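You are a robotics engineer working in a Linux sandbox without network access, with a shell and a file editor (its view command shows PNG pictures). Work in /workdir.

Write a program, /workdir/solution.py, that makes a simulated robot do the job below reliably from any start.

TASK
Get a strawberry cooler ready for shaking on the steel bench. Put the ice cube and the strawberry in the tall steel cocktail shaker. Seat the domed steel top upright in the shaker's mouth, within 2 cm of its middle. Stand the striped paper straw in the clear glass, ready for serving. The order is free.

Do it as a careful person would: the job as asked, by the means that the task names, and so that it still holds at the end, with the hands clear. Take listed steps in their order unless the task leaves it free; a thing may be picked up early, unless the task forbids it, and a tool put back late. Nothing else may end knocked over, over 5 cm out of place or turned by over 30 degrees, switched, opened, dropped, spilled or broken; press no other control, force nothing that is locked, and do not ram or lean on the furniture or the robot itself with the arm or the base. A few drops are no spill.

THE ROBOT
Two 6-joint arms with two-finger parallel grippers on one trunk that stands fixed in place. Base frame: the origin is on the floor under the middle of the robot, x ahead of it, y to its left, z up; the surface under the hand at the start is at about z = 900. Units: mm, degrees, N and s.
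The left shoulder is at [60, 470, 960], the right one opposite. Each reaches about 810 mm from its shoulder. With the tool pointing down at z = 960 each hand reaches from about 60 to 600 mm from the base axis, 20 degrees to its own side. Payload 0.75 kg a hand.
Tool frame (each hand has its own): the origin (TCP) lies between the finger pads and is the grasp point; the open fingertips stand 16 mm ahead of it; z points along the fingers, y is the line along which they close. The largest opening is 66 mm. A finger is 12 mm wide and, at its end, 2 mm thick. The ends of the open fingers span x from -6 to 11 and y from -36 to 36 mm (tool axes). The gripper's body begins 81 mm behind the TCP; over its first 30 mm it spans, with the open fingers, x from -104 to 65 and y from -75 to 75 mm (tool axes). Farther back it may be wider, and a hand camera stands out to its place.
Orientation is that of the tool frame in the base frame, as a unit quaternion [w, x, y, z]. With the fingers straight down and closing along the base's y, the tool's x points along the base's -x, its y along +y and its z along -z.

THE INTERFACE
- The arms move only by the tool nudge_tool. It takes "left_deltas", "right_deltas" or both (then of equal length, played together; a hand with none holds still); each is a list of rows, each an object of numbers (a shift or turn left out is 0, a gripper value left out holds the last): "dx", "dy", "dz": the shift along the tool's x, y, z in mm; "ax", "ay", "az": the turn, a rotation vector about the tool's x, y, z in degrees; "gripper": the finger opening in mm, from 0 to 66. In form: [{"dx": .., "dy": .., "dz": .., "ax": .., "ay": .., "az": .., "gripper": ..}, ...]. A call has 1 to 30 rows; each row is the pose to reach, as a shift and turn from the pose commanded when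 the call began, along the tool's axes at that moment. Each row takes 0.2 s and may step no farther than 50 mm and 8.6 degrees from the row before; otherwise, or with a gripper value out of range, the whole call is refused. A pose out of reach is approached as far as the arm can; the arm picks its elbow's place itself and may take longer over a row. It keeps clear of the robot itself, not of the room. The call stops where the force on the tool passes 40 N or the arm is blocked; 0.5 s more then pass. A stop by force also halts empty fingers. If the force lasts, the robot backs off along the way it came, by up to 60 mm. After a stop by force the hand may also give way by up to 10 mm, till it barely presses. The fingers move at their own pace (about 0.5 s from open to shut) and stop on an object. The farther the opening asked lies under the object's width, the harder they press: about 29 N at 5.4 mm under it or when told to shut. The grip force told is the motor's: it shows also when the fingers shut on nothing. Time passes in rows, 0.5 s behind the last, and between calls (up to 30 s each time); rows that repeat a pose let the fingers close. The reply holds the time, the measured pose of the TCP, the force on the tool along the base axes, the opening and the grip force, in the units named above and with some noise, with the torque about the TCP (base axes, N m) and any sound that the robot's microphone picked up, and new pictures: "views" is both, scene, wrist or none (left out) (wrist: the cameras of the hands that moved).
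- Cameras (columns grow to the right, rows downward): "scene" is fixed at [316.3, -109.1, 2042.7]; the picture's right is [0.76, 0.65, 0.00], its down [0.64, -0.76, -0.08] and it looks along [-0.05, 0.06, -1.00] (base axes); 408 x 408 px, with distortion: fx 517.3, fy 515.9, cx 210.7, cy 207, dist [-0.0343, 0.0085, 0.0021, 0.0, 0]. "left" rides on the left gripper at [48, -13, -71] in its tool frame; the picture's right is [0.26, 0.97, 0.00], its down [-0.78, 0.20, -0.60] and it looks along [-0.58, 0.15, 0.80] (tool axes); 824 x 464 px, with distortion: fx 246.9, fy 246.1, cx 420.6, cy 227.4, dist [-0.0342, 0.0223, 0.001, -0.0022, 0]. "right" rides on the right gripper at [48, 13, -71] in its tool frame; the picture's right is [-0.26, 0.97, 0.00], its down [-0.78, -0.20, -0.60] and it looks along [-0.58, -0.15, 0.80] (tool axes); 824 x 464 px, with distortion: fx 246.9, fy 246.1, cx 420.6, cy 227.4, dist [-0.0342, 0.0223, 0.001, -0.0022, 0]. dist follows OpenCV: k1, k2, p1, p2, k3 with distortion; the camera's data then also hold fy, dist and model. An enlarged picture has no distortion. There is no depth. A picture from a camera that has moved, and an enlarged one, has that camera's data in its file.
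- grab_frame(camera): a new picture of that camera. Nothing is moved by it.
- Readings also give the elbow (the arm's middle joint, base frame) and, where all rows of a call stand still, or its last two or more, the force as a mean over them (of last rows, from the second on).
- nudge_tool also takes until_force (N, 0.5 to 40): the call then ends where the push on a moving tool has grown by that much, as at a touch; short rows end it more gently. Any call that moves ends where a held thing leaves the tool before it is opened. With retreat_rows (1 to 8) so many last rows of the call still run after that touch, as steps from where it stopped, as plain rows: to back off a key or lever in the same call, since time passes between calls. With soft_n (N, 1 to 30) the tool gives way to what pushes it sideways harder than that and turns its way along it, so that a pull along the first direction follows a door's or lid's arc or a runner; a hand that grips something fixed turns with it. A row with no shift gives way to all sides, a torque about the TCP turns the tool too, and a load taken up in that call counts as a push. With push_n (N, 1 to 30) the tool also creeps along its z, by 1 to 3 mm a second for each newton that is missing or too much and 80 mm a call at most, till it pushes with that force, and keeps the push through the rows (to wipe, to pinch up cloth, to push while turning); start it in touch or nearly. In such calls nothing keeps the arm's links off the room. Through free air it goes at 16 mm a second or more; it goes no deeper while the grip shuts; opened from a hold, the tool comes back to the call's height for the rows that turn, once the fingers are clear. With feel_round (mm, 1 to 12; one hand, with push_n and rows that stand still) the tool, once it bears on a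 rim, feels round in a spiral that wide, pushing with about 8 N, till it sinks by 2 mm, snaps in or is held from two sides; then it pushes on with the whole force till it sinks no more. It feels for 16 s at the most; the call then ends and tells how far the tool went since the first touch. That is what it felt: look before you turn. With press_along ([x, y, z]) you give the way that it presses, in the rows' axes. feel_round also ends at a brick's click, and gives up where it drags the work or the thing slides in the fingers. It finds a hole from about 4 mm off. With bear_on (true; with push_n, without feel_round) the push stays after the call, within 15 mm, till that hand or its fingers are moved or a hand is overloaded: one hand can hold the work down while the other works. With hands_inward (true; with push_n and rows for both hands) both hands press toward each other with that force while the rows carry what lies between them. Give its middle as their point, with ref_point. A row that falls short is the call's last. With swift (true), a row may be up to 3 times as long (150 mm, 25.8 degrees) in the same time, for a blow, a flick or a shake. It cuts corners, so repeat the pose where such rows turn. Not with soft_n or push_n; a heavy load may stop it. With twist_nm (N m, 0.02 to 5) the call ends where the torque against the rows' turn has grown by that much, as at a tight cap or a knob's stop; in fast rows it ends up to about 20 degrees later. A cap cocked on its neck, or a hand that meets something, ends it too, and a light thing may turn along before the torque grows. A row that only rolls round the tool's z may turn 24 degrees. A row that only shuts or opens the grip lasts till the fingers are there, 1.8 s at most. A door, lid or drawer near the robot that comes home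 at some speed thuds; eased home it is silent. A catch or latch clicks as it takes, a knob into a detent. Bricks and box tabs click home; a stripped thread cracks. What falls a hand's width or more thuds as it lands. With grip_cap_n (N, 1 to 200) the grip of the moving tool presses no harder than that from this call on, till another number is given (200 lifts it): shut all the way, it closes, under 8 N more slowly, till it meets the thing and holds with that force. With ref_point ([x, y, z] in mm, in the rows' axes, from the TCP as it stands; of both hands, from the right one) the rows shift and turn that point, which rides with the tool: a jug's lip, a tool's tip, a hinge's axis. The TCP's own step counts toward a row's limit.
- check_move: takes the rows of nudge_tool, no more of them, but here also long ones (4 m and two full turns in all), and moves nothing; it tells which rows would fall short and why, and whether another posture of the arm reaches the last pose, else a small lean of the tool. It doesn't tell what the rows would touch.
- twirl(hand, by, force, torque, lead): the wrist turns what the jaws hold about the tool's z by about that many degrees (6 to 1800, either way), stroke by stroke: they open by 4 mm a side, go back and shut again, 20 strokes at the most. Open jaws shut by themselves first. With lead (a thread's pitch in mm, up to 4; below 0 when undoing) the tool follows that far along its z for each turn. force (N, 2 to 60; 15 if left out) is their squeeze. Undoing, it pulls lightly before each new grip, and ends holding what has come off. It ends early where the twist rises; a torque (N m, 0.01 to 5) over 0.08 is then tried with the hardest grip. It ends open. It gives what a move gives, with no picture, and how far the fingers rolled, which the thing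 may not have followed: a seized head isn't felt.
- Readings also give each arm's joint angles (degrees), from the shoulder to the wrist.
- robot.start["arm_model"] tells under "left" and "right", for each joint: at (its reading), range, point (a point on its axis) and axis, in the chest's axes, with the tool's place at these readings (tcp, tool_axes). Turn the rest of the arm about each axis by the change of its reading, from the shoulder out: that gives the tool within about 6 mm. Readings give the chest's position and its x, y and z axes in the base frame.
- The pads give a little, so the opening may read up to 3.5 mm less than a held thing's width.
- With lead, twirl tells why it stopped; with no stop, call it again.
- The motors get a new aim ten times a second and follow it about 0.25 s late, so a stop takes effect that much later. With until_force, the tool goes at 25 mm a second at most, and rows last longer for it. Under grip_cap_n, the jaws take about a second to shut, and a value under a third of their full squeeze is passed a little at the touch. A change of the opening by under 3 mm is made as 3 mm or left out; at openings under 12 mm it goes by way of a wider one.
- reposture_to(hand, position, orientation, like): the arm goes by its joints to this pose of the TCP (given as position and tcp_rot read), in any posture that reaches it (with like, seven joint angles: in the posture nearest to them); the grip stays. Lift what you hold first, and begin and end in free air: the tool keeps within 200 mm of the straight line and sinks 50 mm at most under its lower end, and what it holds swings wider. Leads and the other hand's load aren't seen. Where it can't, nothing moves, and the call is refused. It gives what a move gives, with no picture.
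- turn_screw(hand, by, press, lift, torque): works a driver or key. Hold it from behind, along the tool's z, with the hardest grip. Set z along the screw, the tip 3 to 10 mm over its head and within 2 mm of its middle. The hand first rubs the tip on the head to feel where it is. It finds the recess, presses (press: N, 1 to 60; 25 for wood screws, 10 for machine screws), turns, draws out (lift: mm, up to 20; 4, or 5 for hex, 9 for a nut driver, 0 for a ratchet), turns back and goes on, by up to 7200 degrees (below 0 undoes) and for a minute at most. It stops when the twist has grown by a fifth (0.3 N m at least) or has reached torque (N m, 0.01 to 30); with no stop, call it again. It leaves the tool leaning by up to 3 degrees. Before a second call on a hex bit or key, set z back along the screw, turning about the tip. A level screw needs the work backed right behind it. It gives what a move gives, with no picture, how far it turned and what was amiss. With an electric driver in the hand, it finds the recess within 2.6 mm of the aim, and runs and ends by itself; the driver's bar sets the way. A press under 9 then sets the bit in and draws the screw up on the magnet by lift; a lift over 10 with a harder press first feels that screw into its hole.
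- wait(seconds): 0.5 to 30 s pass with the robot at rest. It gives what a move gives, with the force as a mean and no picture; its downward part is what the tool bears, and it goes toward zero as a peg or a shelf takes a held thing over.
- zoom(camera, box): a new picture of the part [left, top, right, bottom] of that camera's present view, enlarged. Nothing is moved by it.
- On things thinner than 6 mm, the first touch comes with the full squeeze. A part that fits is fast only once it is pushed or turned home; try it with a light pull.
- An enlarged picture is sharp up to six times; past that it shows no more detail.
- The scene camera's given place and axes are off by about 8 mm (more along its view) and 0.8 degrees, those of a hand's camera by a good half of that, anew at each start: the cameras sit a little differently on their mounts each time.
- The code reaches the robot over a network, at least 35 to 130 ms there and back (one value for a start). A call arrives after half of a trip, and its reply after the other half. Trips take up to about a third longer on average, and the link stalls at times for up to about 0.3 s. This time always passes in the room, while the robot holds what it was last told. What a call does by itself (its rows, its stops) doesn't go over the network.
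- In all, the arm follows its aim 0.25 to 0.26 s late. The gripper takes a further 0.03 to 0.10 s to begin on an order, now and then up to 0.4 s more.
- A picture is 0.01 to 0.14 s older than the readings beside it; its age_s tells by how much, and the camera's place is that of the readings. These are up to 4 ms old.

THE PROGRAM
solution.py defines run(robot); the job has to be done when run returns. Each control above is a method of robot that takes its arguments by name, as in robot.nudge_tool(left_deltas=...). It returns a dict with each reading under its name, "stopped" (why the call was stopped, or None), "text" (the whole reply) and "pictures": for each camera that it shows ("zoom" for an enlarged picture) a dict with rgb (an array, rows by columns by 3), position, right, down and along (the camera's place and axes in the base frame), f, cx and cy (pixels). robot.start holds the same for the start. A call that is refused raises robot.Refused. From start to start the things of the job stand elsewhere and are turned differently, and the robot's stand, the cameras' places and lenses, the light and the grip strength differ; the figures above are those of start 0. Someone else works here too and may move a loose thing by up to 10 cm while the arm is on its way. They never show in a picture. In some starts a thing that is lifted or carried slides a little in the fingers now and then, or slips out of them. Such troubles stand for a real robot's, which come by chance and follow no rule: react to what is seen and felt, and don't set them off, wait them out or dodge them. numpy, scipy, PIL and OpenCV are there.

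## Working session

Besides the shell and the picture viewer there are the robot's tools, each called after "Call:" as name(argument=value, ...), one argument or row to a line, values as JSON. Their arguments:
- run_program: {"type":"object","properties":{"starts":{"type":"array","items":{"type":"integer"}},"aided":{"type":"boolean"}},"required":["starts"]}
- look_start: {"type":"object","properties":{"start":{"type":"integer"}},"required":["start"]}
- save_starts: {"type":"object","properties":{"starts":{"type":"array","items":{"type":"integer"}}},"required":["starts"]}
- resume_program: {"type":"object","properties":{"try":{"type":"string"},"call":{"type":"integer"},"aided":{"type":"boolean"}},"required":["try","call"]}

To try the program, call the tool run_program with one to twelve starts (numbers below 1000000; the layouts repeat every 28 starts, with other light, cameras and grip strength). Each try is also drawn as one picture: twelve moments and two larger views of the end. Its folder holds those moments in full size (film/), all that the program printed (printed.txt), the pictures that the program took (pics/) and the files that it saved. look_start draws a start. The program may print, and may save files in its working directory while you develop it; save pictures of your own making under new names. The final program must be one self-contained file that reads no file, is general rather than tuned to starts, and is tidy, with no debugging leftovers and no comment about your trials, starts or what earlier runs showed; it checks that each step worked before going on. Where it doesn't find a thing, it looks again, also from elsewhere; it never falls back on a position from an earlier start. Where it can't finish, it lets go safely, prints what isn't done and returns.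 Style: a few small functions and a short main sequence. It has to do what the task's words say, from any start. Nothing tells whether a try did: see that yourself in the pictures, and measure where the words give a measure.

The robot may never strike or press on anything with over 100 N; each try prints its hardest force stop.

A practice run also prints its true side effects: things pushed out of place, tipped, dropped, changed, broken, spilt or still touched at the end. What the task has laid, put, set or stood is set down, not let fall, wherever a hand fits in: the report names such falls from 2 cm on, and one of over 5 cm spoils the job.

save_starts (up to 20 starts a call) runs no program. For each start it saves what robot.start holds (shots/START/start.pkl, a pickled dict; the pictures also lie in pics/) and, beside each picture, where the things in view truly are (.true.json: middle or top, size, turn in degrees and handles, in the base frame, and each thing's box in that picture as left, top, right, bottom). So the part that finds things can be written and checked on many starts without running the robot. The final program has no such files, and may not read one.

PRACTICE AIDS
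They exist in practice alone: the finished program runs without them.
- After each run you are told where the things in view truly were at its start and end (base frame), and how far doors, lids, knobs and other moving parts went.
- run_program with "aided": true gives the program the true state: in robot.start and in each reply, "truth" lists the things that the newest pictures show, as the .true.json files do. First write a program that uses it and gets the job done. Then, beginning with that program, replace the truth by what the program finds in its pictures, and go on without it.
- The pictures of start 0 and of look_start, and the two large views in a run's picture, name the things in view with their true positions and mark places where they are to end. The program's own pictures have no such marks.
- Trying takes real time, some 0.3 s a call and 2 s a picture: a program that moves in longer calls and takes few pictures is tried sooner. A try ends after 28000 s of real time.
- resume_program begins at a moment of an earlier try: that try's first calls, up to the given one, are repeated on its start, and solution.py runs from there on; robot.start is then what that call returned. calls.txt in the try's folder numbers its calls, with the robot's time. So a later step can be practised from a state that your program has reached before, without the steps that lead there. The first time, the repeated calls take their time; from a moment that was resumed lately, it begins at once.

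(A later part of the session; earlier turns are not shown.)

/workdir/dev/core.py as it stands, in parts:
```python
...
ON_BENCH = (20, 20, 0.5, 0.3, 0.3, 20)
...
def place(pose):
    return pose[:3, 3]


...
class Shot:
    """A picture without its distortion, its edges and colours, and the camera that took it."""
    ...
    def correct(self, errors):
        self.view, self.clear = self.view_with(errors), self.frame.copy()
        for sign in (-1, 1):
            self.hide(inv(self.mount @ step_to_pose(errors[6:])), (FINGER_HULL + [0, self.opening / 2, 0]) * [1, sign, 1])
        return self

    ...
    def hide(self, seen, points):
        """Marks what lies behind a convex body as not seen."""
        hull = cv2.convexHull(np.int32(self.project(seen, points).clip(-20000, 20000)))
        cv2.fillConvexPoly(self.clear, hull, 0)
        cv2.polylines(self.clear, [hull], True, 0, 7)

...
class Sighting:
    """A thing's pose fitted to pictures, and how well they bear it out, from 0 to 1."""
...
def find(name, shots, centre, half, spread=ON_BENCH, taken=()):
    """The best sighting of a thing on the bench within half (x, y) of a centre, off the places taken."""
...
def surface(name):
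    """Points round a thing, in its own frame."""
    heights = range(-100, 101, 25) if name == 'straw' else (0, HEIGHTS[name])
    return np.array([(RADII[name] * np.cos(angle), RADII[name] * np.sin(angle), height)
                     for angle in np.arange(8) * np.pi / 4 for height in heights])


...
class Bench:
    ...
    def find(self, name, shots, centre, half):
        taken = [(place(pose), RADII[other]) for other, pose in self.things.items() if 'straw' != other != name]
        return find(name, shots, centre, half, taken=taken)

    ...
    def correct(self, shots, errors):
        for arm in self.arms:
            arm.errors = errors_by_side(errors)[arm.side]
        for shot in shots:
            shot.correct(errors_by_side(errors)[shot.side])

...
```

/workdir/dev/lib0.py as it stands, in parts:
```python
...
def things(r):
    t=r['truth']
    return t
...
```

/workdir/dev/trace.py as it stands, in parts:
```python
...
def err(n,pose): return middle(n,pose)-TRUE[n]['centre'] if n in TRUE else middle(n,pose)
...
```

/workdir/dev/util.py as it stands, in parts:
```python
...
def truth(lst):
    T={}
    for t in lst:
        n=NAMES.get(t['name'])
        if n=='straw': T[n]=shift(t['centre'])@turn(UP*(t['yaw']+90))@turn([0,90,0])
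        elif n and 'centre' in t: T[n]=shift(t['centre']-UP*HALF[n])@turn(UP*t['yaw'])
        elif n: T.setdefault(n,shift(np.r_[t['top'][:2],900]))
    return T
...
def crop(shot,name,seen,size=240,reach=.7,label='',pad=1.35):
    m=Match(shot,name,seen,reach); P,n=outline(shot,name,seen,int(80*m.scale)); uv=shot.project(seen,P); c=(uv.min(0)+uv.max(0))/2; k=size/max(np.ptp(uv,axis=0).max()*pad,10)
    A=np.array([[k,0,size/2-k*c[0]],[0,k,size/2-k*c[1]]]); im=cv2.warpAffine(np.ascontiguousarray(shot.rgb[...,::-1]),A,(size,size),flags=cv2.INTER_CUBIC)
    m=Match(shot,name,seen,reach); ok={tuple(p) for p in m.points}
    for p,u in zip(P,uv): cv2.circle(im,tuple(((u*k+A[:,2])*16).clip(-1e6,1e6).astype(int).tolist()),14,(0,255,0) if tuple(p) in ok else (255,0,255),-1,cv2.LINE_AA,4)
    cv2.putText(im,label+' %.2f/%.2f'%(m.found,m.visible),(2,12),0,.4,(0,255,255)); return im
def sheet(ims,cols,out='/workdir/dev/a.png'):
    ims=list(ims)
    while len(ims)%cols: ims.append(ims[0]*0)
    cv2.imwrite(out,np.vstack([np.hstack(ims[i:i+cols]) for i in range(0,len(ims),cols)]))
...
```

```bash
cd /workdir && cat src/c_calib.py src/d_arm.py
```

```text
# ---------------------------------------------------------------- calibration

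def errors_by_side(x):
    return dict(zip(SIDES, x[:24].reshape(2, 12)))


def views_with(shots, x):
    return {shot: shot.view_with(errors_by_side(x)[shot.side]) for shot in shots}


def rough_errors(shots, centre):
    """The errors of both arms that make the sightings in single pictures point at the same places."""
    marks = ('strawberry', 'ice', 'shaker', 'top', 'glass')
    spots = {}
    for shot, name in product(shots, marks):
        sighting = find(name, [shot], centre, WORK_AREA, ANYHOW)
        if sighting.margin > 0.1:
            spots[shot, name] = middle(name, sighting.pose)
    if len(spots) < len(shots):
        raise Trouble('too little was seen of the things on the bench')
    guesses = {name: np.median([spot for (_, other), spot in spots.items() if other == name], 0) for _, name in spots}
    spread = np.array(ARM_SPREAD * 2 + (40, 40) * len(guesses))

    def misfit(x):
        views = views_with(shots, x)
        places = {name: middle(name, shift([*(guesses[name][:2] + step), BENCH]))
                  for name, step in zip(guesses, x[24:].reshape(-1, 2))}
        gaps = 200 * np.array([unit(apply(views[shot], places[name])) - unit(apply(shot.view, spot))
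                               for (shot, name), spot in spots.items()])
        return np.r_[(gaps.T / (1 + (gaps ** 2).sum(1) / 4) ** 0.35).ravel(), x / spread]
    return least_squares(misfit, 0 * spread, x_scale=spread, method='lm').x[:24]


def fine_errors(shots, things, rough):
    """The errors of both arms that make the things' outlines fit all pictures at once."""
    def poses(x):
        moved = {name: nudged(things[name], np.insert(step, 2, np.zeros(3)))
                 for name, step in zip(things, x[24:].reshape(-1, 3))}
        return {(shot, name): view @ moved[name] for shot, view in views_with(shots, x).items() for name in things}
    spread = ARM_SPREAD * 2 + (20, 20, 3) * len(things)
    return refine(poses, spread, np.r_[rough, np.zeros(3 * len(things))], (4, 2.5, 1.5, 1.2))[0]


# ---------------------------------------------------------------- arms

def mirrored(points):
    return np.r_[points, points * [1, -1, 1]]


def hand_points(opening):
    return mirrored(np.r_[FINGER + [0, opening / 2, 0], BODY])


def surface(name):
    """Points round a thing, in its own frame."""
    heights = range(-100, 101, 25) if name == 'straw' else (0, HEIGHTS[name])
    return np.array([(RADII[name] * np.cos(angle), RADII[name] * np.sin(angle), height)
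                     for angle in np.arange(8) * np.pi / 4 for height in heights])


def lifted(pose, rise):
    return shift(UP * rise) @ pose


def backed(tool, distance):
    return tool @ shift(UP * -distance)


def drawn_in(side, tool, fits=lambda tool: True):
    """The tool drawn towards its shoulder till the arm reaches it with a bent elbow, and it fits."""
    for _ in range(40):
        if norm(apply(tool, UP * -199.8) - shoulder(side)) < 590 and fits(tool):
            break
        tool = shift(10 * unit((shoulder(side) - place(tool)) * [1, 1, 0])) @ tool
    return tool


def strides(start, end, length, angle):
    step = pose_to_step(inv(start) @ end)
    return max(norm(step[:3]) / length, norm(step[3:]) / angle)


def line(side, start, end):
    """Joint angles along a straight move of the tool; None stands for a pose out of reach."""
    steps = np.linspace(0, pose_to_step(inv(start) @ end), int(strides(start, end, 20, 5)) + 2)
    return [joints_for(side, start @ step_to_pose(step)) for step in steps[1:]]


def paced(side, path):
    """A joint path cut into even rows that the tool may follow, with a last one for coming to rest."""
    tools = [links(side, joints)[1] for joints in path]
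    progress = np.cumsum([0] + [strides(*pair, 44, 7.8) for pair in zip(tools, tools[1:])])
    marks = np.r_[np.linspace(0, progress[-1], int(progress[-1]) + 2)[1:], progress[-1]]
    return np.transpose([np.interp(marks, progress, angles) for angles in np.transpose(path)])


def route(side, start, end, height):
    """Joint angles that take the tool up to a height, swing it across and bring it down."""
    first, second = (drawn_in(side, lifted(tool, height - tool[2, 3])) if height > tool[2, 3] else tool
                     for tool in (start, end))
    up, across = line(side, start, first), joints_for(side, second)
    if up[-1] is None or across is None:
        return [None]
    return up + list(np.linspace(up[-1], across, int(norm(across - up[-1]) / 3) + 2)) + line(side, second, end)


class Arm:
    """One arm, driven by its true pose: it makes up for joint offsets and for joints that trail."""

    def __init__(self, robot, side):
        self.robot, self.side, self.errors = robot, side, np.zeros(12)
        self.rest = tool_at([250, 400 * SIDES[side], 1170], -15 * SIDES[side], 10)
        self.load, self.held, self.taken_at = None, None, None
        self.note(robot.start)
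        self.aim, self.lag = self.joints, np.zeros((2, 6))

    @property
    def tool(self):
        return links(self.side, self.joints + self.errors[:6])[1]

    def note(self, reply):
        read = shift(reply[self.side + '_position'])
        read[:3, :3] = Rotation.from_quat(np.roll(reply[self.side + '_tcp_rot'], -1)).as_matrix()
        self.joints = joints_for(self.side, read)
        self.opening, self.squeeze = reply[self.side + '_grip_width'], reply[self.side + '_finger_force']

    def nudge(self, rows, **options):
        reply = self.robot.nudge_tool(**{self.side + '_deltas': rows}, **options)
        self.note(reply)
        if reply['stopped']:
            self.aim, self.lag = self.joints, np.zeros((2, 6))
            raise Trouble(f'the {self.side} arm stopped: {reply["stopped"]}')

    def trail(self, joints):
        """How far each joint's aim has to lead while its angle falls (first row) or grows (second row)."""
        wrist = apply(links(self.side, joints)[0], UP * 300) - shoulder(self.side)
        lead = self.lag + [-JOINT_PLAY / 2, JOINT_PLAY / 2]
        lead[0, 1] -= max(0.6, norm(wrist[:2]) / 140 - 0.9)
        return lead

    def follow(self, path):
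        """Drives through true joint angles, and learns from where the joints come to rest."""
        if any(joints is None for joints in path):
            raise Trouble('a pose is out of reach')
        start = goal = self.joints
        aims, growing = [self.aim], np.zeros(6, int)
        for joints in path - self.errors[:6]:
            moving = abs(joints - goal) > 0.05
            growing, goal = np.where(moving, joints > goal, growing), np.where(moving, joints, goal)
            aims.append(np.where(moving, goal + np.choose(growing, self.trail(goal)), aims[-1]))
        rows = paced(self.side, aims)
        for part in np.array_split(rows, len(rows) // 22 + 1):
            frame, self.aim = inv(links(self.side, self.aim)[1]), part[-1]
            self.nudge([dict(zip(('dx', 'dy', 'dz', 'ax', 'ay', 'az'),
                                 pose_to_step(frame @ links(self.side, aim)[1]).tolist())) for aim in part])
        learning = np.array([1 - growing, growing]) * (goal != start) | (abs(goal - start) > 4)
        self.lag = np.clip(self.lag + 0.75 * learning * (goal - self.joints), -3, 3)

    def move(self, tool, within=None):
        """Moves in a straight line, and corrects till the tool is within some millimetres of its goal."""
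        for _ in range(5):
            self.follow(line(self.side, self.tool, tool))
            if within is None or norm(place(self.tool) - place(tool)) < within:
                return

    def grip(self, opening, cap=200, rows=3):
        self.nudge([{'gripper': float(opening)}] * rows, grip_cap_n=cap)

    def look(self, point=None, radius=None):
        """A picture from this hand's camera, enlarged to a radius round a point if these are given."""
        picture = self.robot.grab_frame(camera=self.side)['pictures'][self.side]
        shot = Shot(picture, self.side, self.joints, self.opening).correct(self.errors)
        if self.load:
            shot.hide(shot.view @ self.tool @ self.held, surface(self.load))
        if point is None:
            return shot
        size = np.array(shot.light.shape[::-1])
        half = size * min(radius * picture['f'] / apply(shot.view, point)[2] / size[1], 0.5)
        centre = shot.project(shot.view, [point])[0].clip(half, size - half)
        reply = self.robot.zoom(camera=self.side, box=np.r_[centre - half, centre + half].astype(int).tolist())
        return Shot(reply['pictures']['zoom'], self.side, self.joints, self.opening).correct(self.errors)
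```

```bash
cd /workdir && cat src/e_bench.py
```

```text
# ---------------------------------------------------------------- the bench

def dislike(gaps):
    """A cost that grows steeply as gaps close."""
    return 100 * np.exp(-np.maximum(gaps, -30) / 6).sum()


def cheapest(options, what):
    cost, choice = min(options, key=lambda option: option[0], default=(np.inf, None))
    if cost > 600:
        raise Trouble(f'there is no clear way {what}')
    return choice


def frame_under(straw):
    return shift([*place(straw)[:2], BENCH]) @ turn(UP * heading(straw[:, 2]))


class Bench:
    """Where the things are, and the moves and looks that depend on it."""

    def __init__(self, robot):
        self.robot, self.arms = robot, [Arm(robot, 'right'), Arm(robot, 'left')]
        self.things, self.lost = {}, set(HEIGHTS)
        self.frame = shift([300, 0, BENCH])

    @property
    def centre(self):
        return apply(self.frame, [50, -90, 0])

    def other(self, arm):
        return self.arms[1 - self.arms.index(arm)]

    def posts(self, skip):
        """The things as upright cylinders: the middle of the upper end and the radius."""
        return np.array([(*apply(pose, UP * height), RADII[name]) for name, pose in self.things.items() if name != skip
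                         for height in (range(-100, 101, 20) if name == 'straw' else [HEIGHTS[name]])]).reshape(-1, 4)

    def risk(self, arm, opening=None, skip=None):
        """A cost of joint angles that grows as the arm nears things, appliances, the other hand or its limits.

        With an opening it is for planning ahead: the hand is taken as empty and the other one as parked.
        """
        body = hand_points(opening or arm.opening)
        upper = body[:, 2] < -20
        if arm.load and not opening:
            body = np.r_[body, apply(arm.held, surface(arm.load))]
            upper = np.r_[upper, np.ones(len(body) - len(upper), bool)]
        posts, from_base = self.posts(skip), inv(self.frame)
        neighbour = apply(self.other(arm).rest if opening else self.other(arm).tool, hand_points(66))

        def cost(joints):
            if joints is None:
                return np.inf
            points = apply(links(arm.side, joints)[1], body)
            things = np.maximum(cdist(points[:, :2], posts[:, :2]) - posts[:, 3], points[:, 2:] - posts[:, 2])
            room = ((APPLIANCES - apply(from_base, points)[:, None]) * [1, 1, -1]).max(2)
            return dislike(np.r_[things.min(0, initial=99), room.min(0), points[upper, 2].min() - BENCH,
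                                 cdist(points, neighbour).min() - 40,
                                 1.5 * (joints - JOINT_RANGE[0]), 1.5 * (JOINT_RANGE[1] - joints)])
        return cost

    def travel(self, arm, tool):
        """Moves by the lowest clear route, and over everything while a thing's place is unknown."""
        risk = self.risk(arm)
        paths = {height: route(arm.side, arm.tool, tool, height) for height in range(1120 if self.lost else 920, 1300, 40)}
        arm.follow(cheapest(((np.mean(sorted(map(risk, path))[-4:]) + sum(map(risk, path)) / 20 + height / 100, path)
                             for height, path in paths.items()), f'for the {arm.side} arm'))

    def park(self, arm):
        if norm(place(arm.tool) - place(arm.rest)) > 40:
            self.travel(arm, arm.rest)

    def look_round(self, arm):
        """Pictures of the bench from well above it, with the hand turned in many ways."""
        sign = SIDES[arm.side]
        for x, y, z, towards, lean, roll in LOOKOUTS:
            tool = tool_at(apply(self.frame, [x, sign * y - 70, z]), sign * towards, lean, sign * roll)
            self.travel(arm, drawn_in(arm.side, tool, lambda tool: apply(inv(self.frame) @ tool, hand_points(66))[:, 0].max() < 125))
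            yield arm.look()

    def find(self, name, shots, centre, half):
        taken = [(place(pose), RADII[other]) for other, pose in self.things.items() if 'straw' != other != name]
        return find(name, shots, centre, half, taken=taken)

    def first_pictures(self):
        yield Shot(self.robot.start['pictures']['scene'])
        for arm in self.arms:
            self.park(self.other(arm))
            yield from self.look_round(arm)

    def survey(self):
        """Finds the things, and with them the errors of the arms and their cameras."""
        for shot in self.first_pictures():
            straw = find('straw', [shot], [400, 0], (210, 180), ANYHOW)
            if straw.margin > 0:
                break
        else:
            raise Trouble('the straw was not found')
        self.frame = frame_under(straw.pose)
        shots = []
        for arm in self.arms:
            self.park(self.other(arm))
            shots += self.look_round(arm)
        errors = rough_errors(shots, self.centre)
        self.correct(shots, errors)
        for name in HEIGHTS:
            area = (place(self.frame), (60, 60)) if name == 'straw' else (self.centre, WORK_AREA)
            self.record(name, self.find(name, shots, *area))
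        self.correct(shots, fine_errors(shots, self.things, errors))
        self.things = {name: Sighting(name, shots, pose, ON_BENCH).pose for name, pose in self.things.items()}
        if 'straw' in self.things and norm(place(self.things['straw']) - place(self.frame)) < 35:
            self.frame = frame_under(self.things['straw'])

    def correct(self, shots, errors):
        for arm in self.arms:
            arm.errors = errors_by_side(errors)[arm.side]
        for shot in shots:
            shot.correct(errors_by_side(errors)[shot.side])

    def record(self, name, sighting):
        if sighting.margin > 0 and sighting.visible > 1.6:
            self.things[name] = sighting.pose
            self.lost.discard(name)

    def lose(self, name):
        self.things.pop(name, None)
        self.lost.add(name)

    def locate(self, name):
        """A thing's pose; if it is lost, the free hands look for it all over the bench."""
        shots = []
        for arm in self.arms:
            if name in self.lost and not arm.load:
                self.park(self.other(arm))
                for shot in self.look_round(arm):
                    shots.append(shot)
                    self.record(name, self.find(name, shots[-3:], self.centre, WORK_AREA))
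                    if name not in self.lost:
                        break
        if name in self.lost:
            raise Trouble(f'the {name} was not found')
        return self.things[name]

    def confirm(self, name, shots):
        """Whether the pictures show a thing where it was; its pose is brought up to date."""
        known = place(self.things[name])
        sighting = self.find(name, shots, known, (30, 30))
        if sighting.margin > -0.1 and norm(place(sighting.pose) - known) < 8:
            self.things[name] = sighting.pose
            return True
        self.lose(name)
        return False

    def approach(self, name, plan, opening=None):
        """Brings a hand close to a thing, checking on the way that it is still there; gives the arm and its goal."""
        for _ in range(4):
            pose = self.locate(name)
            arm, tool = plan(self, name, pose)
            self.park(self.other(arm))
            for distance in (130, 55):
                self.travel(arm, backed(tool, distance))
                if opening and abs(arm.opening - opening) > 3:
                    arm.grip(opening)
                if not self.confirm(name, [arm.look()]):
                    break
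            else:
                return arm, shift(place(self.things[name]) - place(pose)) @ tool
        raise Trouble(f'the {name} did not stay in sight')

    def observe(self, arm, point, radius):
        """Enlarged pictures of a place from three sides."""
        risk, shots = self.risk(arm), []
        for aside in (-30, 0, 30):
            views = ((tool_at(point, heading(point - shoulder(arm.side)) + aside + more, lean) @ shift([0.27 * far - 48, 0, 71 - far]),
                      (more / 5) ** 2 + (lean / 10 - 5.5) ** 2 + far / 50)
                     for more, lean, far in product(range(-30, 31, 5), (35, 45, 55, 65), radius * np.arange(2.8, 5, 0.3)))
            self.travel(arm, cheapest(((cost + 3 * risk(joints_for(arm.side, tool)), tool) for tool, cost in views), 'to look'))
            shots.append(arm.look(point, radius))
        return shots
```

```bash
cd /workdir && cat src/f_steps.py; cat dev/trace.py; cat dev/util.py; cat dev/build.py
```

```text
# ---------------------------------------------------------------- the steps

def askew(arm, tool):
    """A cost for fingers that point across the arm."""
    return (angle_between(tool[:3, 2] * [1, 1, 0], (place(tool) - shoulder(arm.side)) * [1, 1, 0]) / 25) ** 2


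def ways_in(bench, arm, tools, opening=None, skip=None):
    """Each tool pose with the cost of getting there along the fingers and of leaving upward."""
    risk = bench.risk(arm, opening, skip)
    for tool in tools:
        poses = (tool, backed(tool, 40), backed(tool, 85), backed(tool, 130), lifted(tool, 40))
        yield askew(arm, tool) + max(risk(joints_for(arm.side, pose)) for pose in poses), tool


def pinches(point, in_tool, headings, leans):
    return [tool_at(point, towards, lean) @ shift(-np.array(in_tool)) for towards, lean in product(headings, leans)]


def lean_of(tool):
    return angle_between(tool[:3, 2], -UP)


def releases(bench, arm):
    """Poses for opening the fingers inside the shaker's mouth, with their costs; deeper is better."""
    mouth = apply(bench.things['shaker'], UP * HEIGHTS['shaker'])
    for depth in (25, 15, 5):
        tools = pinches(mouth - UP * depth, (4.5, 0, 8), -SIDES[arm.side] * np.arange(-10, 91, 10), range(10, 61, 5))
        for cost, tool in ways_in(bench, arm, tools, 36, 'shaker'):
            points = apply(tool, hand_points(36)) - mouth
            gap = np.hypot(norm(points[:, :2], axis=1) - RADII['shaker'], points[:, 2].clip(0)).min()
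            yield cost + dislike(2 * gap) - depth + lean_of(tool) / 5, (arm, tool)


def plan_release(bench, name, pose):
    return cheapest((option for arm in bench.arms if arm.load for option in releases(bench, arm)), 'into the shaker')


def plan_morsel(bench, name, pose):
    headings = heading(pose[:, 0]) + np.arange(0, 360, 90 if name == 'ice' else 10)
    tools, options = pinches(apply(pose, UP * 12.5), (4.5, 0, 8), headings, range(10, 51, 5)), []
    for arm in bench.arms:
        onward = min(cost for cost, _ in releases(bench, arm))
        options += [(cost + onward + (lean_of(tool) / 10 - 2) ** 2, (arm, tool))
                    for cost, tool in ways_in(bench, arm, tools, 48, name)]
    return cheapest(options, f'to the {name}')


def take(bench, arm, name):
    """Notes that the shut fingers have a thing, lifts it a little and checks the hold."""
    arm.load, arm.held, arm.taken_at = name, inv(arm.tool) @ bench.things.pop(name), arm.tool
    check_hold(arm)
    arm.move(lifted(arm.tool, 40))
    check_hold(arm)


def holds(arm):
    least, most = WIDTHS[arm.load]
    return least < arm.opening < most and arm.squeeze > 0.4


def check_hold(arm):
    if not holds(arm):
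        raise Trouble(f'the {arm.load} is not in the fingers')


def put_in_shaker(bench, name):
    bench.locate('shaker')
    arm, grasp = bench.approach(name, plan_morsel, 48)
    arm.move(backed(grasp, 15))
    arm.move(grasp, 1.5)
    arm.grip(0, 10 if name == 'ice' else 3)
    take(bench, arm, name)
    _, release = bench.approach('shaker', plan_release)
    arm.move(lifted(release, 40), 2)
    arm.move(release)
    check_hold(arm)
    arm.grip(arm.opening + 7)
    arm.load = None
    arm.move(backed(lifted(release, 40), 20))
    arm.grip(66)


def plan_top(bench, name, pose):
    options = []
    for arm, lean in product(bench.arms, range(25, 81, 5)):
        seats = pinches(apply(bench.things['shaker'], UP * (HEIGHTS['shaker'] + CAP)), (3, 0, 3), range(-90, 91, 10), [lean])
        grasps = pinches(apply(pose, UP * CAP), (3, 0, 3), range(-120, 121, 10), [lean])
        onward = min(cost for cost, _ in ways_in(bench, arm, seats, 66)) + (lean / 10 - 3.5) ** 2
        options += [(cost + onward, (arm, tool)) for cost, tool in ways_in(bench, arm, grasps, 66, name)]
    return cheapest(options, 'to the top')


def plan_setting(bench, arm, spot, attitude, rise):
    """The load's pose at a spot, turned about the vertical as suits the arm there and some way above."""
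    poses = shift(spot) @ turn(np.outer(range(0, 360, 10), UP)) @ attitude
    risk = bench.risk(arm, 66)
    return cheapest(((sum(risk(joints_for(arm.side, lifted(pose, up) @ inv(arm.held))) for up in (0, rise))
                      + askew(arm, pose @ inv(arm.held)), pose) for pose in poses), f'to set down the {arm.load}')


def sight_mouth(bench, watcher, top):
    """Close sightings of the shaker and of the top, which is expected at a pose."""
    shots = bench.observe(watcher, apply(bench.things['shaker'], UP * 160), 85)
    if not bench.confirm('shaker', shots):
        return None, None
    return pinpoint('shaker', shots, bench.things['shaker'], 4, 4, 0), pinpoint('top', shots, top, 12, 10, 6)


def seat_top(bench):
    bench.locate('shaker')
    arm, grasp = bench.approach('top', plan_top, 66)
    arm.move(backed(grasp, 15))
    arm.move(grasp, 1.5)
    arm.grip(0)
    take(bench, arm, 'top')
    for _ in range(6):
        seat = plan_setting(bench, arm, apply(bench.locate('shaker'), UP * HEIGHTS['shaker']), np.eye(4), 30)
        bench.travel(arm, lifted(seat, 20) @ inv(arm.held))
        shaker, top = sight_mouth(bench, bench.other(arm), arm.tool @ arm.held)
        if shaker is None:
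            continue
        arm.held = inv(arm.tool) @ top.pose
        seat[:3, 3] = apply(shaker.pose, UP * HEIGHTS['shaker'])
        for rise in (14, 9, 5, 2, -2, -7):
            arm.move(lifted(seat, rise) @ inv(arm.held))
        if (arm.tool @ arm.held)[2, 3] < seat[2, 3] - 4:
            break
        arm.move(lifted(arm.tool, 15))
    else:
        raise Trouble('the top did not go into the mouth')
    arm.move(lifted(seat, -20) @ inv(arm.held))
    arm.grip(66)
    arm.load, bench.things['top'] = None, lifted(seat, -10)
    arm.move(backed(arm.tool, 70))
    sight_mouth(bench, bench.other(arm), bench.things['top'])


def plan_straw(bench, name, pose):
    tools = [tool for end in (-1, 1) for tool in pinches(apply(pose, UP * end * STRAW_GRIP), (4, 0, 5), [heading(-end * pose[:, 2])], [33])]
    return cheapest(((cost + 100 * (arm.side == 'right'), (arm, tool)) for arm in bench.arms
                     for cost, tool in ways_in(bench, arm, tools, 30, name)), 'to the straw')


def nip(arm):
    """Shuts the fingers just onto the straw, which a full squeeze would crush."""
    width = 7.9
    for attempt in range(30):
        arm.grip(width, 3)
        if arm.squeeze > 1:
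            return
        width = min(width, max(arm.opening - 0.1, 7.5))
        arm.grip(13 + 5 * attempt % 13, 3)
    raise Trouble('the fingers found no hold on the straw')


def stand_straw(bench):
    bench.locate('glass')
    arm, grasp = bench.approach('straw', plan_straw, 66)
    arm.grip(28)
    arm.move(backed(grasp, 15))
    arm.move(grasp, 1.5)
    nip(arm)
    take(bench, arm, 'straw')
    attitude = turn([0, 195, 0]) @ shift(UP * -100)
    for _ in range(3):
        floor = apply(bench.locate('glass'), UP * 14)
        stand = plan_setting(bench, arm, floor, attitude, 115)
        bench.travel(arm, lifted(stand, 115) @ inv(arm.held))
        shots = bench.observe(bench.other(arm), floor + UP * 130, 140)
        if bench.confirm('glass', shots):
            break
    else:
        raise Trouble('the glass did not stay in sight')
    check_hold(arm)
    swings = turn(grid((20, 1), (20, 1), (0, 1)))[:, None] @ shift(grid((0, 1), (0, 1), (10, 2.5)) + UP * STRAW_GRIP)
    poses = arm.tool @ arm.held @ shift(UP * -STRAW_GRIP) @ swings.reshape(-1, 4, 4)
    straw = sight_straw(shots, poses)
    arm.held = inv(arm.tool) @ straw.pose
    stand = shift(apply(bench.things['glass'], UP * 14) - floor) @ stand
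    for rise in (105, 20, 0):
        arm.move(lifted(stand, rise) @ inv(arm.held), 2)
    check_hold(arm)
    arm.grip(24, 3)
    arm.load, bench.things['straw'] = None, stand
    arm.move(lifted(arm.tool, 60))
    arm.grip(66)
    shots = bench.observe(bench.other(arm), floor + UP * 90, 110)
    sight_straw(shots, leaning_straws(bench.things['glass']))


def sight_straw(shots, poses):
    return Sighting('straw', shots, likeliest('straw', shots, poses, 2.5)[1], (5, 5, 5, 5, 5, 5))


def leaning_straws(glass):
    """The poses of a straw that stands on the floor of the glass and leans on its rim."""
    tips = grid((24, 3), (24, 3), (0, 1)) + UP * 14
    rims = turn(np.outer(range(0, 360, 5), UP))[:, :3, :3] @ [31, 0, HEIGHTS['glass']]
    halfway = unit(unit(rims[:, None] - tips) + UP).reshape(-1, 3)
    return glass @ shift(np.tile(tips, (len(rims), 1))) @ turn(180 * halfway) @ shift(UP * 100)


def let_go(bench):
    """Sets back whatever a hand still holds, and opens the hands."""
    for arm in bench.arms:
        if arm.load:
            if holds(arm):
                bench.travel(arm, lifted(arm.taken_at, 40))
                arm.move(arm.taken_at, 2)
            arm.grip(min(arm.opening + 20, 66))
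            bench.lose(arm.load)
            arm.load = None
            arm.move(backed(arm.tool, 60))
            arm.grip(66)


def run(robot):
    bench = Bench(robot)
    bench.survey()
    for step in (lambda: put_in_shaker(bench, 'ice'), lambda: put_in_shaker(bench, 'strawberry'), lambda: seat_top(bench), lambda: stand_straw(bench)):
        for _ in range(2):
            try:
                step()
                break
            except Trouble as trouble:
                print(trouble)
                let_go(bench)
    for arm in bench.arms:
        bench.park(arm)


# ================================================================ development wrapper
import pickle, traceback, time
np.set_printoptions(suppress=True, linewidth=200, precision=1)
_N={'ice cube':'ice','cocktail shaker':'shaker','hulled strawberry':'strawberry','shaker top':'top','paper straw':'straw','water glass':'glass'}
TRUE={}; TXT=[]; SHOTS=[]; ST={'n':0,'t':0}; CALLS=[]
def say(*a): TXT.append('[%d %.0fs] '%(ST['n'],ST['t'])+' '.join('%.2f'%x if isinstance(x,(float,np.floating)) else str(x) for x in a))
class Rec:
    def __init__(s,r): s.r=r; s.start=r.start; s.Refused=r.Refused; s.see(r.start)
    def see(s,r):
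        ST['t']=r.get('time',ST['t'])
        for t in r.get('truth',[]):
            n=_N.get(t['name'])
            if n and 'centre' in t:
                if n in TRUE and norm(np.subtract(TRUE[n]['centre'],t['centre']))>2.5 and n not in[a.load for a in ST['b'].arms]: say('  truth moved',n,TRUE[n]['centre'],t['centre'],t['tilt'])
                TRUE[n]=t
        for l in r.get('text','').split('\n'):
            if 'heard' in l: say('  ',l)
        if r.get('stopped'): say('STOP',r['stopped'])
    def __getattr__(s,k):
        def f(**kw):
            ST['n']+=1; r=getattr(s.r,k)(**kw); s.see(r); CALLS.append((k,kw,{a:b for a,b in r.items() if a!='pictures'})); return r
        return f
def wrap(o,name,after):
    f=o[name] if isinstance(o,dict) else getattr(o,name)
    def g(*a,**k):
        r=f(*a,**k); after(r,*a,**k); return r
    o.__setitem__(name,g) if isinstance(o,dict) else setattr(o,name,g)
def err(n,pose): return middle(n,pose)-TRUE[n]['centre'] if n in TRUE else middle(n,pose)
def tl(t): return '%s h%.0f l%.0f'%(place(t).round(),heading(t[:,2]),angle_between(t[:3,2],-UP))
def _shot(r,s,pic,side=None,joints=None,opening=None):
    s.id=len(SHOTS); SHOTS.append(dict(pic=dict(pic,rgb=cv2.imencode('.jpg',pic['rgb'],[cv2.IMWRITE_JPEG_QUALITY,97,cv2.IMWRITE_JPEG_SAMPLING_FACTOR,cv2.IMWRITE_JPEG_SAMPLING_FACTOR_444])[1]),side=side,joints=joints,opening=opening,truth=dict(TRUE),call=ST['n'],things=dict(ST['b'].things),arms=[(a.side,a.tool,a.load,a.held,a.opening) for a in ST['b'].arms]))
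wrap(Shot,'__init__',_shot)
wrap(Bench,'__init__',lambda r,b,robot:ST.update(b=b))
wrap(Bench,'find',lambda r,b,n,shots,c,h:say('find',n,[s.id for s in shots][-3:],h,'score',r.score,'vis',r.visible,'err',err(n,r.pose)))
wrap(Bench,'survey',lambda r,b:say('survey',*[a.errors for a in b.arms],*['%s %s'%(n,err(n,p)[:2]) for n,p in b.things.items()]))
wrap(Arm,'grip',lambda r,a,o,*x,**k:say('grip',a.side,o,'->',a.opening,a.squeeze))
wrap(Arm,'move',lambda r,a,t,*x,**k:say('move',a.side,tl(t),'off',place(a.tool)-place(t),CALLS[-1][2][a.side+'_ft_force']))
wrap(Bench,'travel',lambda r,b,a,t:b.things and say('travel',a.side,tl(t),'off',place(a.tool)-place(t),'cost',ST['cost']))
_cheapest=cheapest
def cheapest(options,what):
    o=list(options); ST['cost']=float(min([x[0] for x in o],default=-1))
    if 'arm' not in what or ST['cost']>100: say('plan',what,ST['cost'])
    return _cheapest(o,what)
wrap(globals(),'pinpoint',lambda r,n,shots,*a:say('pinpoint',n,[s.id for s in shots],'score',r.score,place(r.pose),'tilt',np.degrees(r.pose[:2,2]),'err',err(n,r.pose),TRUE.get(n,{}).get('tilt')))
wrap(globals(),'sight_straw',lambda r,shots,p:say('sight_straw',[s.id for s in shots],'score',r.score,'vis',r.visible,place(r.pose),'tilt',angle_between(r.pose[:3,2],UP),'err',err('straw',r.pose),TRUE.get('straw',{}).get('tilt'),'from guess',pose_to_step(inv(p[len(p)//2])@r.pose)))
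wrap(Trouble,'__init__',lambda r,s,m:say('TROUBLE',m))
_run=run
def run(robot):
    t=time.time()
    try: _run(Rec(robot))
    except Exception: say(traceback.format_exc()); print(traceback.format_exc()[-600:])
    say('end; real',time.time()-t,'cpu',time.process_time())
    open('trace.txt','w').write('\n'.join(TXT)+'\n')
    pickle.dump(dict(shots=SHOTS,errors={a.side:a.errors for a in ST['b'].arms},frame=ST['b'].frame,calls=CALLS),open('log.pkl','wb'))
import sys,pickle,json,time,os,glob; sys.path.insert(0,'/workdir/dev')
os.system('python3 /workdir/dev/build.py')
import core
from core import *
np.set_printoptions(suppress=True,linewidth=200,precision=1)
NAMES={'ice cube':'ice','cocktail shaker':'shaker','hulled strawberry':'strawberry','shaker top':'top','paper straw':'straw','water glass':'glass'}
HALF={'ice':12,'shaker':71,'strawberry':16,'top':46.4,'glass':49}
def truth(lst):
    T={}
    for t in lst:
        n=NAMES.get(t['name'])
        if n=='straw': T[n]=shift(t['centre'])@turn(UP*(t['yaw']+90))@turn([0,90,0])
        elif n and 'centre' in t: T[n]=shift(t['centre']-UP*HALF[n])@turn(UP*t['yaw'])
        elif n: T.setdefault(n,shift(np.r_[t['top'][:2],900]))
    return T
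def load(d):
    L=pickle.load(open(d+'/log.pkl','rb'))
    for e in L:
        for p in e[-1].get('pictures',{}).values():
            if p['rgb'].ndim<3: p['rgb']=cv2.imdecode(p['rgb'],1)
    return L
def read(r,h):
    T=shift(r[h+'_position']); T[:3,:3]=Rotation.from_quat(np.roll(r[h+'_tcp_rot'],-1)).as_matrix(); return joints_for(h,T)
def mkshot(r,src,pic=None):
    pic=pic or r['pictures'][src]
    s=Shot(pic,src,read(r,src),r[src+'_grip_width']) if src in SIDES else Shot(pic)
    s.rgb=cv2.undistort(pic['rgb'],s.lens,np.array(pic.get('dist',np.zeros(5)),float)); return s
def crop(shot,name,seen,size=240,reach=.7,label='',pad=1.35):
    m=Match(shot,name,seen,reach); P,n=outline(shot,name,seen,int(80*m.scale)); uv=shot.project(seen,P); c=(uv.min(0)+uv.max(0))/2; k=size/max(np.ptp(uv,axis=0).max()*pad,10)
    A=np.array([[k,0,size/2-k*c[0]],[0,k,size/2-k*c[1]]]); im=cv2.warpAffine(np.ascontiguousarray(shot.rgb[...,::-1]),A,(size,size),flags=cv2.INTER_CUBIC)
    m=Match(shot,name,seen,reach); ok={tuple(p) for p in m.points}
    for p,u in zip(P,uv): cv2.circle(im,tuple(((u*k+A[:,2])*16).clip(-1e6,1e6).astype(int).tolist()),14,(0,255,0) if tuple(p) in ok else (255,0,255),-1,cv2.LINE_AA,4)
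    cv2.putText(im,label+' %.2f/%.2f'%(m.found,m.visible),(2,12),0,.4,(0,255,255)); return im
def sheet(ims,cols,out='/workdir/dev/a.png'):
    ims=list(ims)
    while len(ims)%cols: ims.append(ims[0]*0)
    cv2.imwrite(out,np.vstack([np.hstack(ims[i:i+cols]) for i in range(0,len(ims),cols)]))
CAL=pickle.load(open('/workdir/dev/cal.pkl','rb'))
def olderr(s,h,shot):
    x=CAL[s,h]; R=shot.mount[:3,:3]; return np.r_[x[:6],R.T@x[9:],R.T@x[6:9]]
def views(s,cal=True,sel=slice(None)):
    L=load(f'/workdir/runs/005_start{s}'); T=truth(L[0][1]['truth']); out=[]
    for h in SIDES:
        for r in [r for t,r in L if t=='view' and h in r['pictures']][sel]:
            sh=mkshot(r,h); sh.T=truth(r['truth']); out.append(sh.correct(olderr(s,h,sh)) if cal else sh)
            for n in sh.T: T.setdefault(n,sh.T[n])
    return out,T
import glob,sys
src=''.join(open(f).read() for f in sorted(glob.glob('/workdir/src/*.py')))
open('/workdir/dev/core.py','w').write(src)
if len(sys.argv)>1: open('/workdir/solution.py','w').write(src+''.join(open('/workdir/dev/'+f).read() for f in sys.argv[1:] if f!='final'))
```

```bash
cd /workdir; ls runs; cut -c1-190 runs/025_start1/trace.txt | head -90
```

```text
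003_start0
004_start0
005_start0
005_start13
005_start15
005_start2
005_start4
005_start9
006_start0
007_start0
008_start0
009_start0
010_start0
011_start0
012_start0
013_start0
014_start0
015_start0
016_start0
017_start0
018_start0
019_start0
020_start0
021_start0
022_start0
023_start0
024_start0
025_start1
025_start2
025_start23
025_start7
[1 3s] plan for the right arm 109.54
[36 62s] find straw [14, 15, 16] (60, 60) score 0.77 vis 13.75 err [-5.  -2.3 -0.4]
[36 62s] find strawberry [14, 15, 16] (180, 360) score 0.90 vis 13.83 err [-4.8 -3.3 -0.6]
[36 62s] find ice [14, 15, 16] (180, 360) score 0.96 vis 10.80 err [-4.6 -2.4  0.9]
[36 62s] find shaker [14, 15, 16] (180, 360) score 0.64 vis 12.00 err [-4.7 -2.7 -0.3]
[36 62s] find top [14, 15, 16] (180, 360) score 0.42 vis 11.16 err [-5.  -1.3  0.1]
[36 62s] find glass [14, 15, 16] (180, 360) score 0.58 vis 11.49 err [-6.2 -3.2 -1.2]
[36 62s] survey [ 0.4  0.1  0.3 -1.1  0.6 -0.2  4.9 -2.2  7.3  0.   0.   0. ] [-0.9 -0.   0.2  2.6  1.5  1.4  2.7  4.4  7.8  0.1  0.1 -0. ] straw [-4.7 -2. ] strawberry [-4.6 -2.5] ice [-4.6
[36 62s] plan to the ice 5.88
[37 96s] travel left [ 250.  400. 1170.] h-15 l10 off [-0.4  0.3  0.1] cost 9.78
[38 98s] travel right [ 297. -278. 1044.] h-4 l20 off [-2.7  1.4  2.5] cost 9.75
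[39 99s] grip right 48 -> 47.90 0.10
[40 99s] find ice [17] (30, 30) score 1.01 vis 1.00 err [-4.9 -1.9  0.1]
[41 100s] travel right [ 323. -280.  974.] h-4 l20 off [ 0.5  0.5 -0.1] cost 9.59
[42 100s] find ice [18] (30, 30) score 1.03 vis 1.00 err [-5.  -1.9  0.4]
[43 102s] move right [ 336. -282.  936.] h-4 l20 off [-1.1  0.3 -0.4] [0.7, 1.3, 7.6]
[44 103s] move right [ 341. -282.  922.] h-4 l20 off [-0.7 -0.  -0.1] [-1.4, 1.3, 6.1]
[45 105s] grip right 0 -> 23.60 8.30
[46 107s] move right [ 341. -283.  961.] h-5 l20 off [-0.2 -1.4 -4.9] [1.1, 0.7, -10.4]
[46 107s] plan into the shaker 3.38
[47 109s] travel right [ 389. -140. 1138.] h50 l30 off [-1.5  1.4 -4.5] cost 9.61
[48 109s] find shaker [19] (30, 30) score 0.54 vis 0.66 err [-4.7 -1.9 -0.1]
[49 111s] travel right [ 413. -111. 1073.] h50 l30 off [-1.3 -0.2 14.1] cost 19.66
[50 111s] find shaker [20] (30, 30) score 0.35 vis 0.54 err [-4.7 -2.8 -0. ]
[54 115s] move right [ 431.  -90. 1066.] h50 l30 off [ 0.9  0.  -0.1] [1.9, 0.5, -7.0]
[55 116s] move right [ 431.  -90. 1026.] h50 l30 off [0.7 3.3 2.4] [2.5, 1.7, 7.0]
[56 119s]    heard: thud
[56 119s] grip right 30.60 -> 27.70 0.00
[57 120s] move right [ 425.  -98. 1083.] h50 l30 off [-2.1 -0.1 -5.5] [0.1, 1.3, -9.2]
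[58 121s] grip right 66 -> 66.10 0.00
[58 121s] plan to the strawberry 3.95
[59 124s] travel right [ 279. -148. 1043.] h60 l20 off [ 1.9  1.9 -1.4] cost 11.49
[60 126s] grip right 48 -> 47.90 0.10
[61 126s] find strawberry [21] (30, 30) score 0.85 vis 1.00 err [-3.8 -1.8  0. ]
[62 127s] travel right [ 292. -126.  973.] h60 l20 off [ 0.8 -0.8  2.9] cost 10.90
[63 127s] find strawberry [22] (30, 30) score 0.95 vis 1.00 err [-3.9 -1.9 -0. ]
[64 128s] move right [ 299. -113.  936.] h60 l20 off [ 1.8 -0.2  0.7] [2.8, 0.9, 5.8]
[65 129s] move right [ 302. -109.  922.] h60 l20 off [ 0.5 -0.6  0.5] [0.9, 0.9, 6.2]
[66 132s] grip right 0 -> 29.60 2.50
[67 133s] move right [ 301. -109.  960.] h61 l20 off [-2.2 -3.5 -2.4] [1.8, -0.2, -8.9]
[67 133s] plan into the shaker 3.36
[68 135s] travel right [ 388. -141. 1139.] h50 l30 off [-0.8 -0.3 -1.6] cost 10.67
[69 135s] find shaker [23] (30, 30) score 0.57 vis 0.64 err [-5.5 -1.9  0. ]
[70 137s] travel right [ 413. -112. 1074.] h50 l30 off [-1.8  0.1 15.4] cost 18.09
[71 137s] find shaker [24] (30, 30) score 0.39 vis 0.52 err [-4.9 -2.4  0. ]
[76 142s] move right [ 430.  -91. 1066.] h50 l30 off [-0.5  1.2  2.4] [14.6, 12.5, 5.8]
[77 144s] move right [ 430.  -91. 1026.] h50 l30 off [2.  1.5 4.3] [-2.8, -2.2, 9.0]
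[78 146s] grip right 34.40 -> 34.20 0.10
[79 147s] move right [ 423.  -98. 1084.] h50 l30 off [0.1 0.4 0.4] [-0.9, 0.6, -8.7]
[80 148s] grip right 66 -> 66.10 0.10
[80 148s] plan to the top 0.96
[81 152s] travel right [ 369. -350. 1086.] h10 l35 off [ -0.5  -2.4 -10.5] cost 11.30
[82 152s] find top [25] (30, 30) score 0.58 vis 1.00 err [-7.2 -2.1  0.4]
[83 153s] travel right [ 412. -342. 1025.] h10 l35 off [-2.4  0.3 -2.3] cost 14.62
[84 153s] find top [26] (30, 30) score 0.41 vis 1.00 err [ 9.3 -1.9  0.6]
[85 156s] travel right [ 305. -216. 1190.] h-10 l0 off [0.8 1.6 1.3] cost 23.82
[86 156s] find top [27] (180, 360) score 0.58 vis 1.00 err [-6.5  0.5  0.5]
[87 158s] travel right [ 166. -190. 1120.] h60 l55 off [-1.3 -1.2  0.7] cost 25.81
[88 158s] find top [27, 28] (180, 360) score 0.57 vis 1.60 err [-6.1  0.3  0.6]
[89 162s] travel right [ 310. -374. 1120.] h100 l55 off [ 0.7 -4.1 -0.6] cost 12.02
[90 162s] find top [27, 28, 29] (180, 360) score 0.51 vis 2.60 err [-6.3 -2.4  0.1]
[90 162s] plan to the top 0.88
[91 167s] travel right [ 368. -351. 1086.] h10 l35 off [-0.2  4.6  0.5] cost 9.96
[92 167s] find top [30] (30, 30) score 0.54 vis 0.91 err [-6.4 -2.3  0.4]
[93 168s] travel right [ 410. -344. 1025.] h10 l35 off [-2.1  0.1  0.4] cost 14.55
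[94 168s] find top [31] (30, 30) score 0.24 vis 1.00 err [ 6.7 -1.7  0.6]
[95 171s] travel right [ 305. -216. 1190.] h-10 l0 off [ 2.2  4.  -1.8] cost 23.94
[96 171s] find top [32] (180, 360) score 0.59 vis 1.00 err [-5.8 -0.8  0.5]
[97 174s] travel right [ 166. -190. 1120.] h60 l55 off [-0.3 -2.2 -1.1] cost 23.15
[98 174s] find top [32, 33] (180, 360) score 0.57 vis 1.61 err [-5.7 -0.7  0.6]
[98 174s] plan to the top 0.90
[99 177s] travel right [ 369. -349. 1087.] h10 l35 off [ 1.5 -2.5 -1.8] cost 9.25
[100 177s] find top [34] (30, 30) score 0.48 vis 0.97 err [-2.9 -1.6  0.7]
[101 178s] travel right [ 411. -342. 1025.] h10 l35 off [1.7 3.4 1.5] cost 14.39
[102 178s] find top [35] (30, 30) score 0.40 vis 1.00 err [10.  -2.   0.7]
[103 181s] travel right [ 305. -216. 1190.] h-10 l0 off [-3.3  1.4  0.8] cost 23.81
[104 181s] find top [36] (180, 360) score 0.60 vis 1.00 err [-6.3 -0.1  0.5]
[105 184s] travel right [ 166. -190. 1120.] h60 l55 off [-1.1 -1.6 -0.5] cost 22.67
[106 184s] find top [36, 37] (180, 360) score 0.57 vis 1.59 err [-5.9 -0.7  0.6]
[107 188s] travel right [ 310. -374. 1120.] h100 l55 off [ 5.2 -5.7  3.3] cost 12.02
[108 188s] find top [36, 37, 38] (180, 360) score 0.51 vis 2.59 err [-5.8 -2.  -0.3]
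[108 188s] plan to the top 0.92
[109 192s] travel right [ 368. -351. 1086.] h10 l35 off [0.  4.8 0.1] cost 9.95
[110 192s] find top [39] (30, 30) score 0.56 vis 0.89 err [-6.4 -2.3  0.4]
[111 193s] travel right [ 411. -344. 1024.] h10 l35 off [ 1.6 -2.2 -0.6] cost 14.77
[112 193s] find top [40] (30, 30) score 0.32 vis 0.98 err [ 7.4 -1.1  0.7]
[112 193s] TROUBLE the top did not stay in sight
[113 196s] travel right [ 305. -216. 1190.] h-10 l0 off [-1.9  0.9  3.5] cost 23.92
[114 196s] find top [41] (180, 360) score 0.57 vis 1.00 err [-6.4 -0.6  0.5]
[115 199s] travel right [ 166. -190. 1120.] h60 l55 off [-0.9 -1.7 -2.8] cost 24.30
```

```bash
cd /workdir && ls dev; cat >> dev/util.py <<'E'
class Log:
    def __init__(s,d):
        s.L=pickle.load(open((d if '/' in d else '/workdir/runs/'+d)+'/log.pkl','rb')); s.err=s.L['errors']; s.calls=s.L['calls']; s.n=len(s.L['shots'])
    def shot(s,i,cal=True):
        e=s.L['shots'][i]; pic=dict(e['pic']); pic['rgb']=cv2.imdecode(pic['rgb'],1)
        sh=Shot(pic,e['side'],e['joints'],e['opening']); sh.rgb=cv2.undistort(pic['rgb'],sh.lens,np.array(pic.get('dist',np.zeros(5)),float))
        sh.e=e; sh.things=e['things']; sh.truth=e['truth']; sh.T=truth(e['truth'].values()); sh.id=i
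        if e['side'] and cal:
            sh.correct(s.err[e['side']])
            for side,tool,load,held,op in e['arms']:
                if side==e['side'] and load: sh.hide(sh.view@tool@held,surface(load))
        return sh
E
cat > dev/t10.py <<'E'
from util import *
L=Log('025_start1'); ims=[]
for i in (25,26,31,35,34,27):
    sh=L.shot(i); known=sh.things.get('top',L.shot(25).things['top'])
    s=find('top',[sh],place(known),(30,30)); s2=Sighting('top',[sh],known,ON_BENCH,(2.5,1.5,1))
    print(i,s.score,place(s.pose)-place(known),s2.score,place(s2.pose)-place(known))
    ims+=[crop(sh,'top',sh.view@known,400,label='known %d'%i)]
sheet(ims,3)
E
python3 dev/t10.py
```

```text
a.png
build.py
cal.pkl
core.py
e1.py
e2.py
e3.py
e4.py
e5.py
e6.py
e7.py
fake.py
fing.py
fitpose.py
hyst.py
lib0.py
lib1.py
logm.py
mont.py
o1.txt
o2.txt
ov1.py
plan.py
poses0.pkl
poses13.pkl
poses15.pkl
poses2.pkl
poses4.pkl
poses9.pkl
prof.py
regress.py
shape.pkl
sheet.py
t.py
t1.py
t2.py
t3.py
t4.py
t5.py
t6.py
t7.py
t8.py
t9.py
table.py
tips.py
trace.py
util.py
25 0.5754635644586463 [-2.4 -1.5  0.4] 0.5416908568524299 [-0.2 -1.  -0.1]
26 0.3996742619436328 [16.5  0.3  0.2] 0.6108940206468105 [ 0.3  0.  -0.2]
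31 0.21871640980243684 [12.9  0.9  0.3] 0.5752157261083415 [-0.6  0.3 -0.2]
35 0.39998858273029325 [12.8 -0.3 -0.1] 0.6571104657518995 [-0.7  0.1  0.3]
34 0.4532907403759904 [ 2.9 -0.9  0.1] 0.5088054997685515 [-0.7 -1.4 -0.1]
27 0.573622751235962 [-1.2  0.5  0.5] 0.5579271376132965 [-0.4  0.1  0. ]
```

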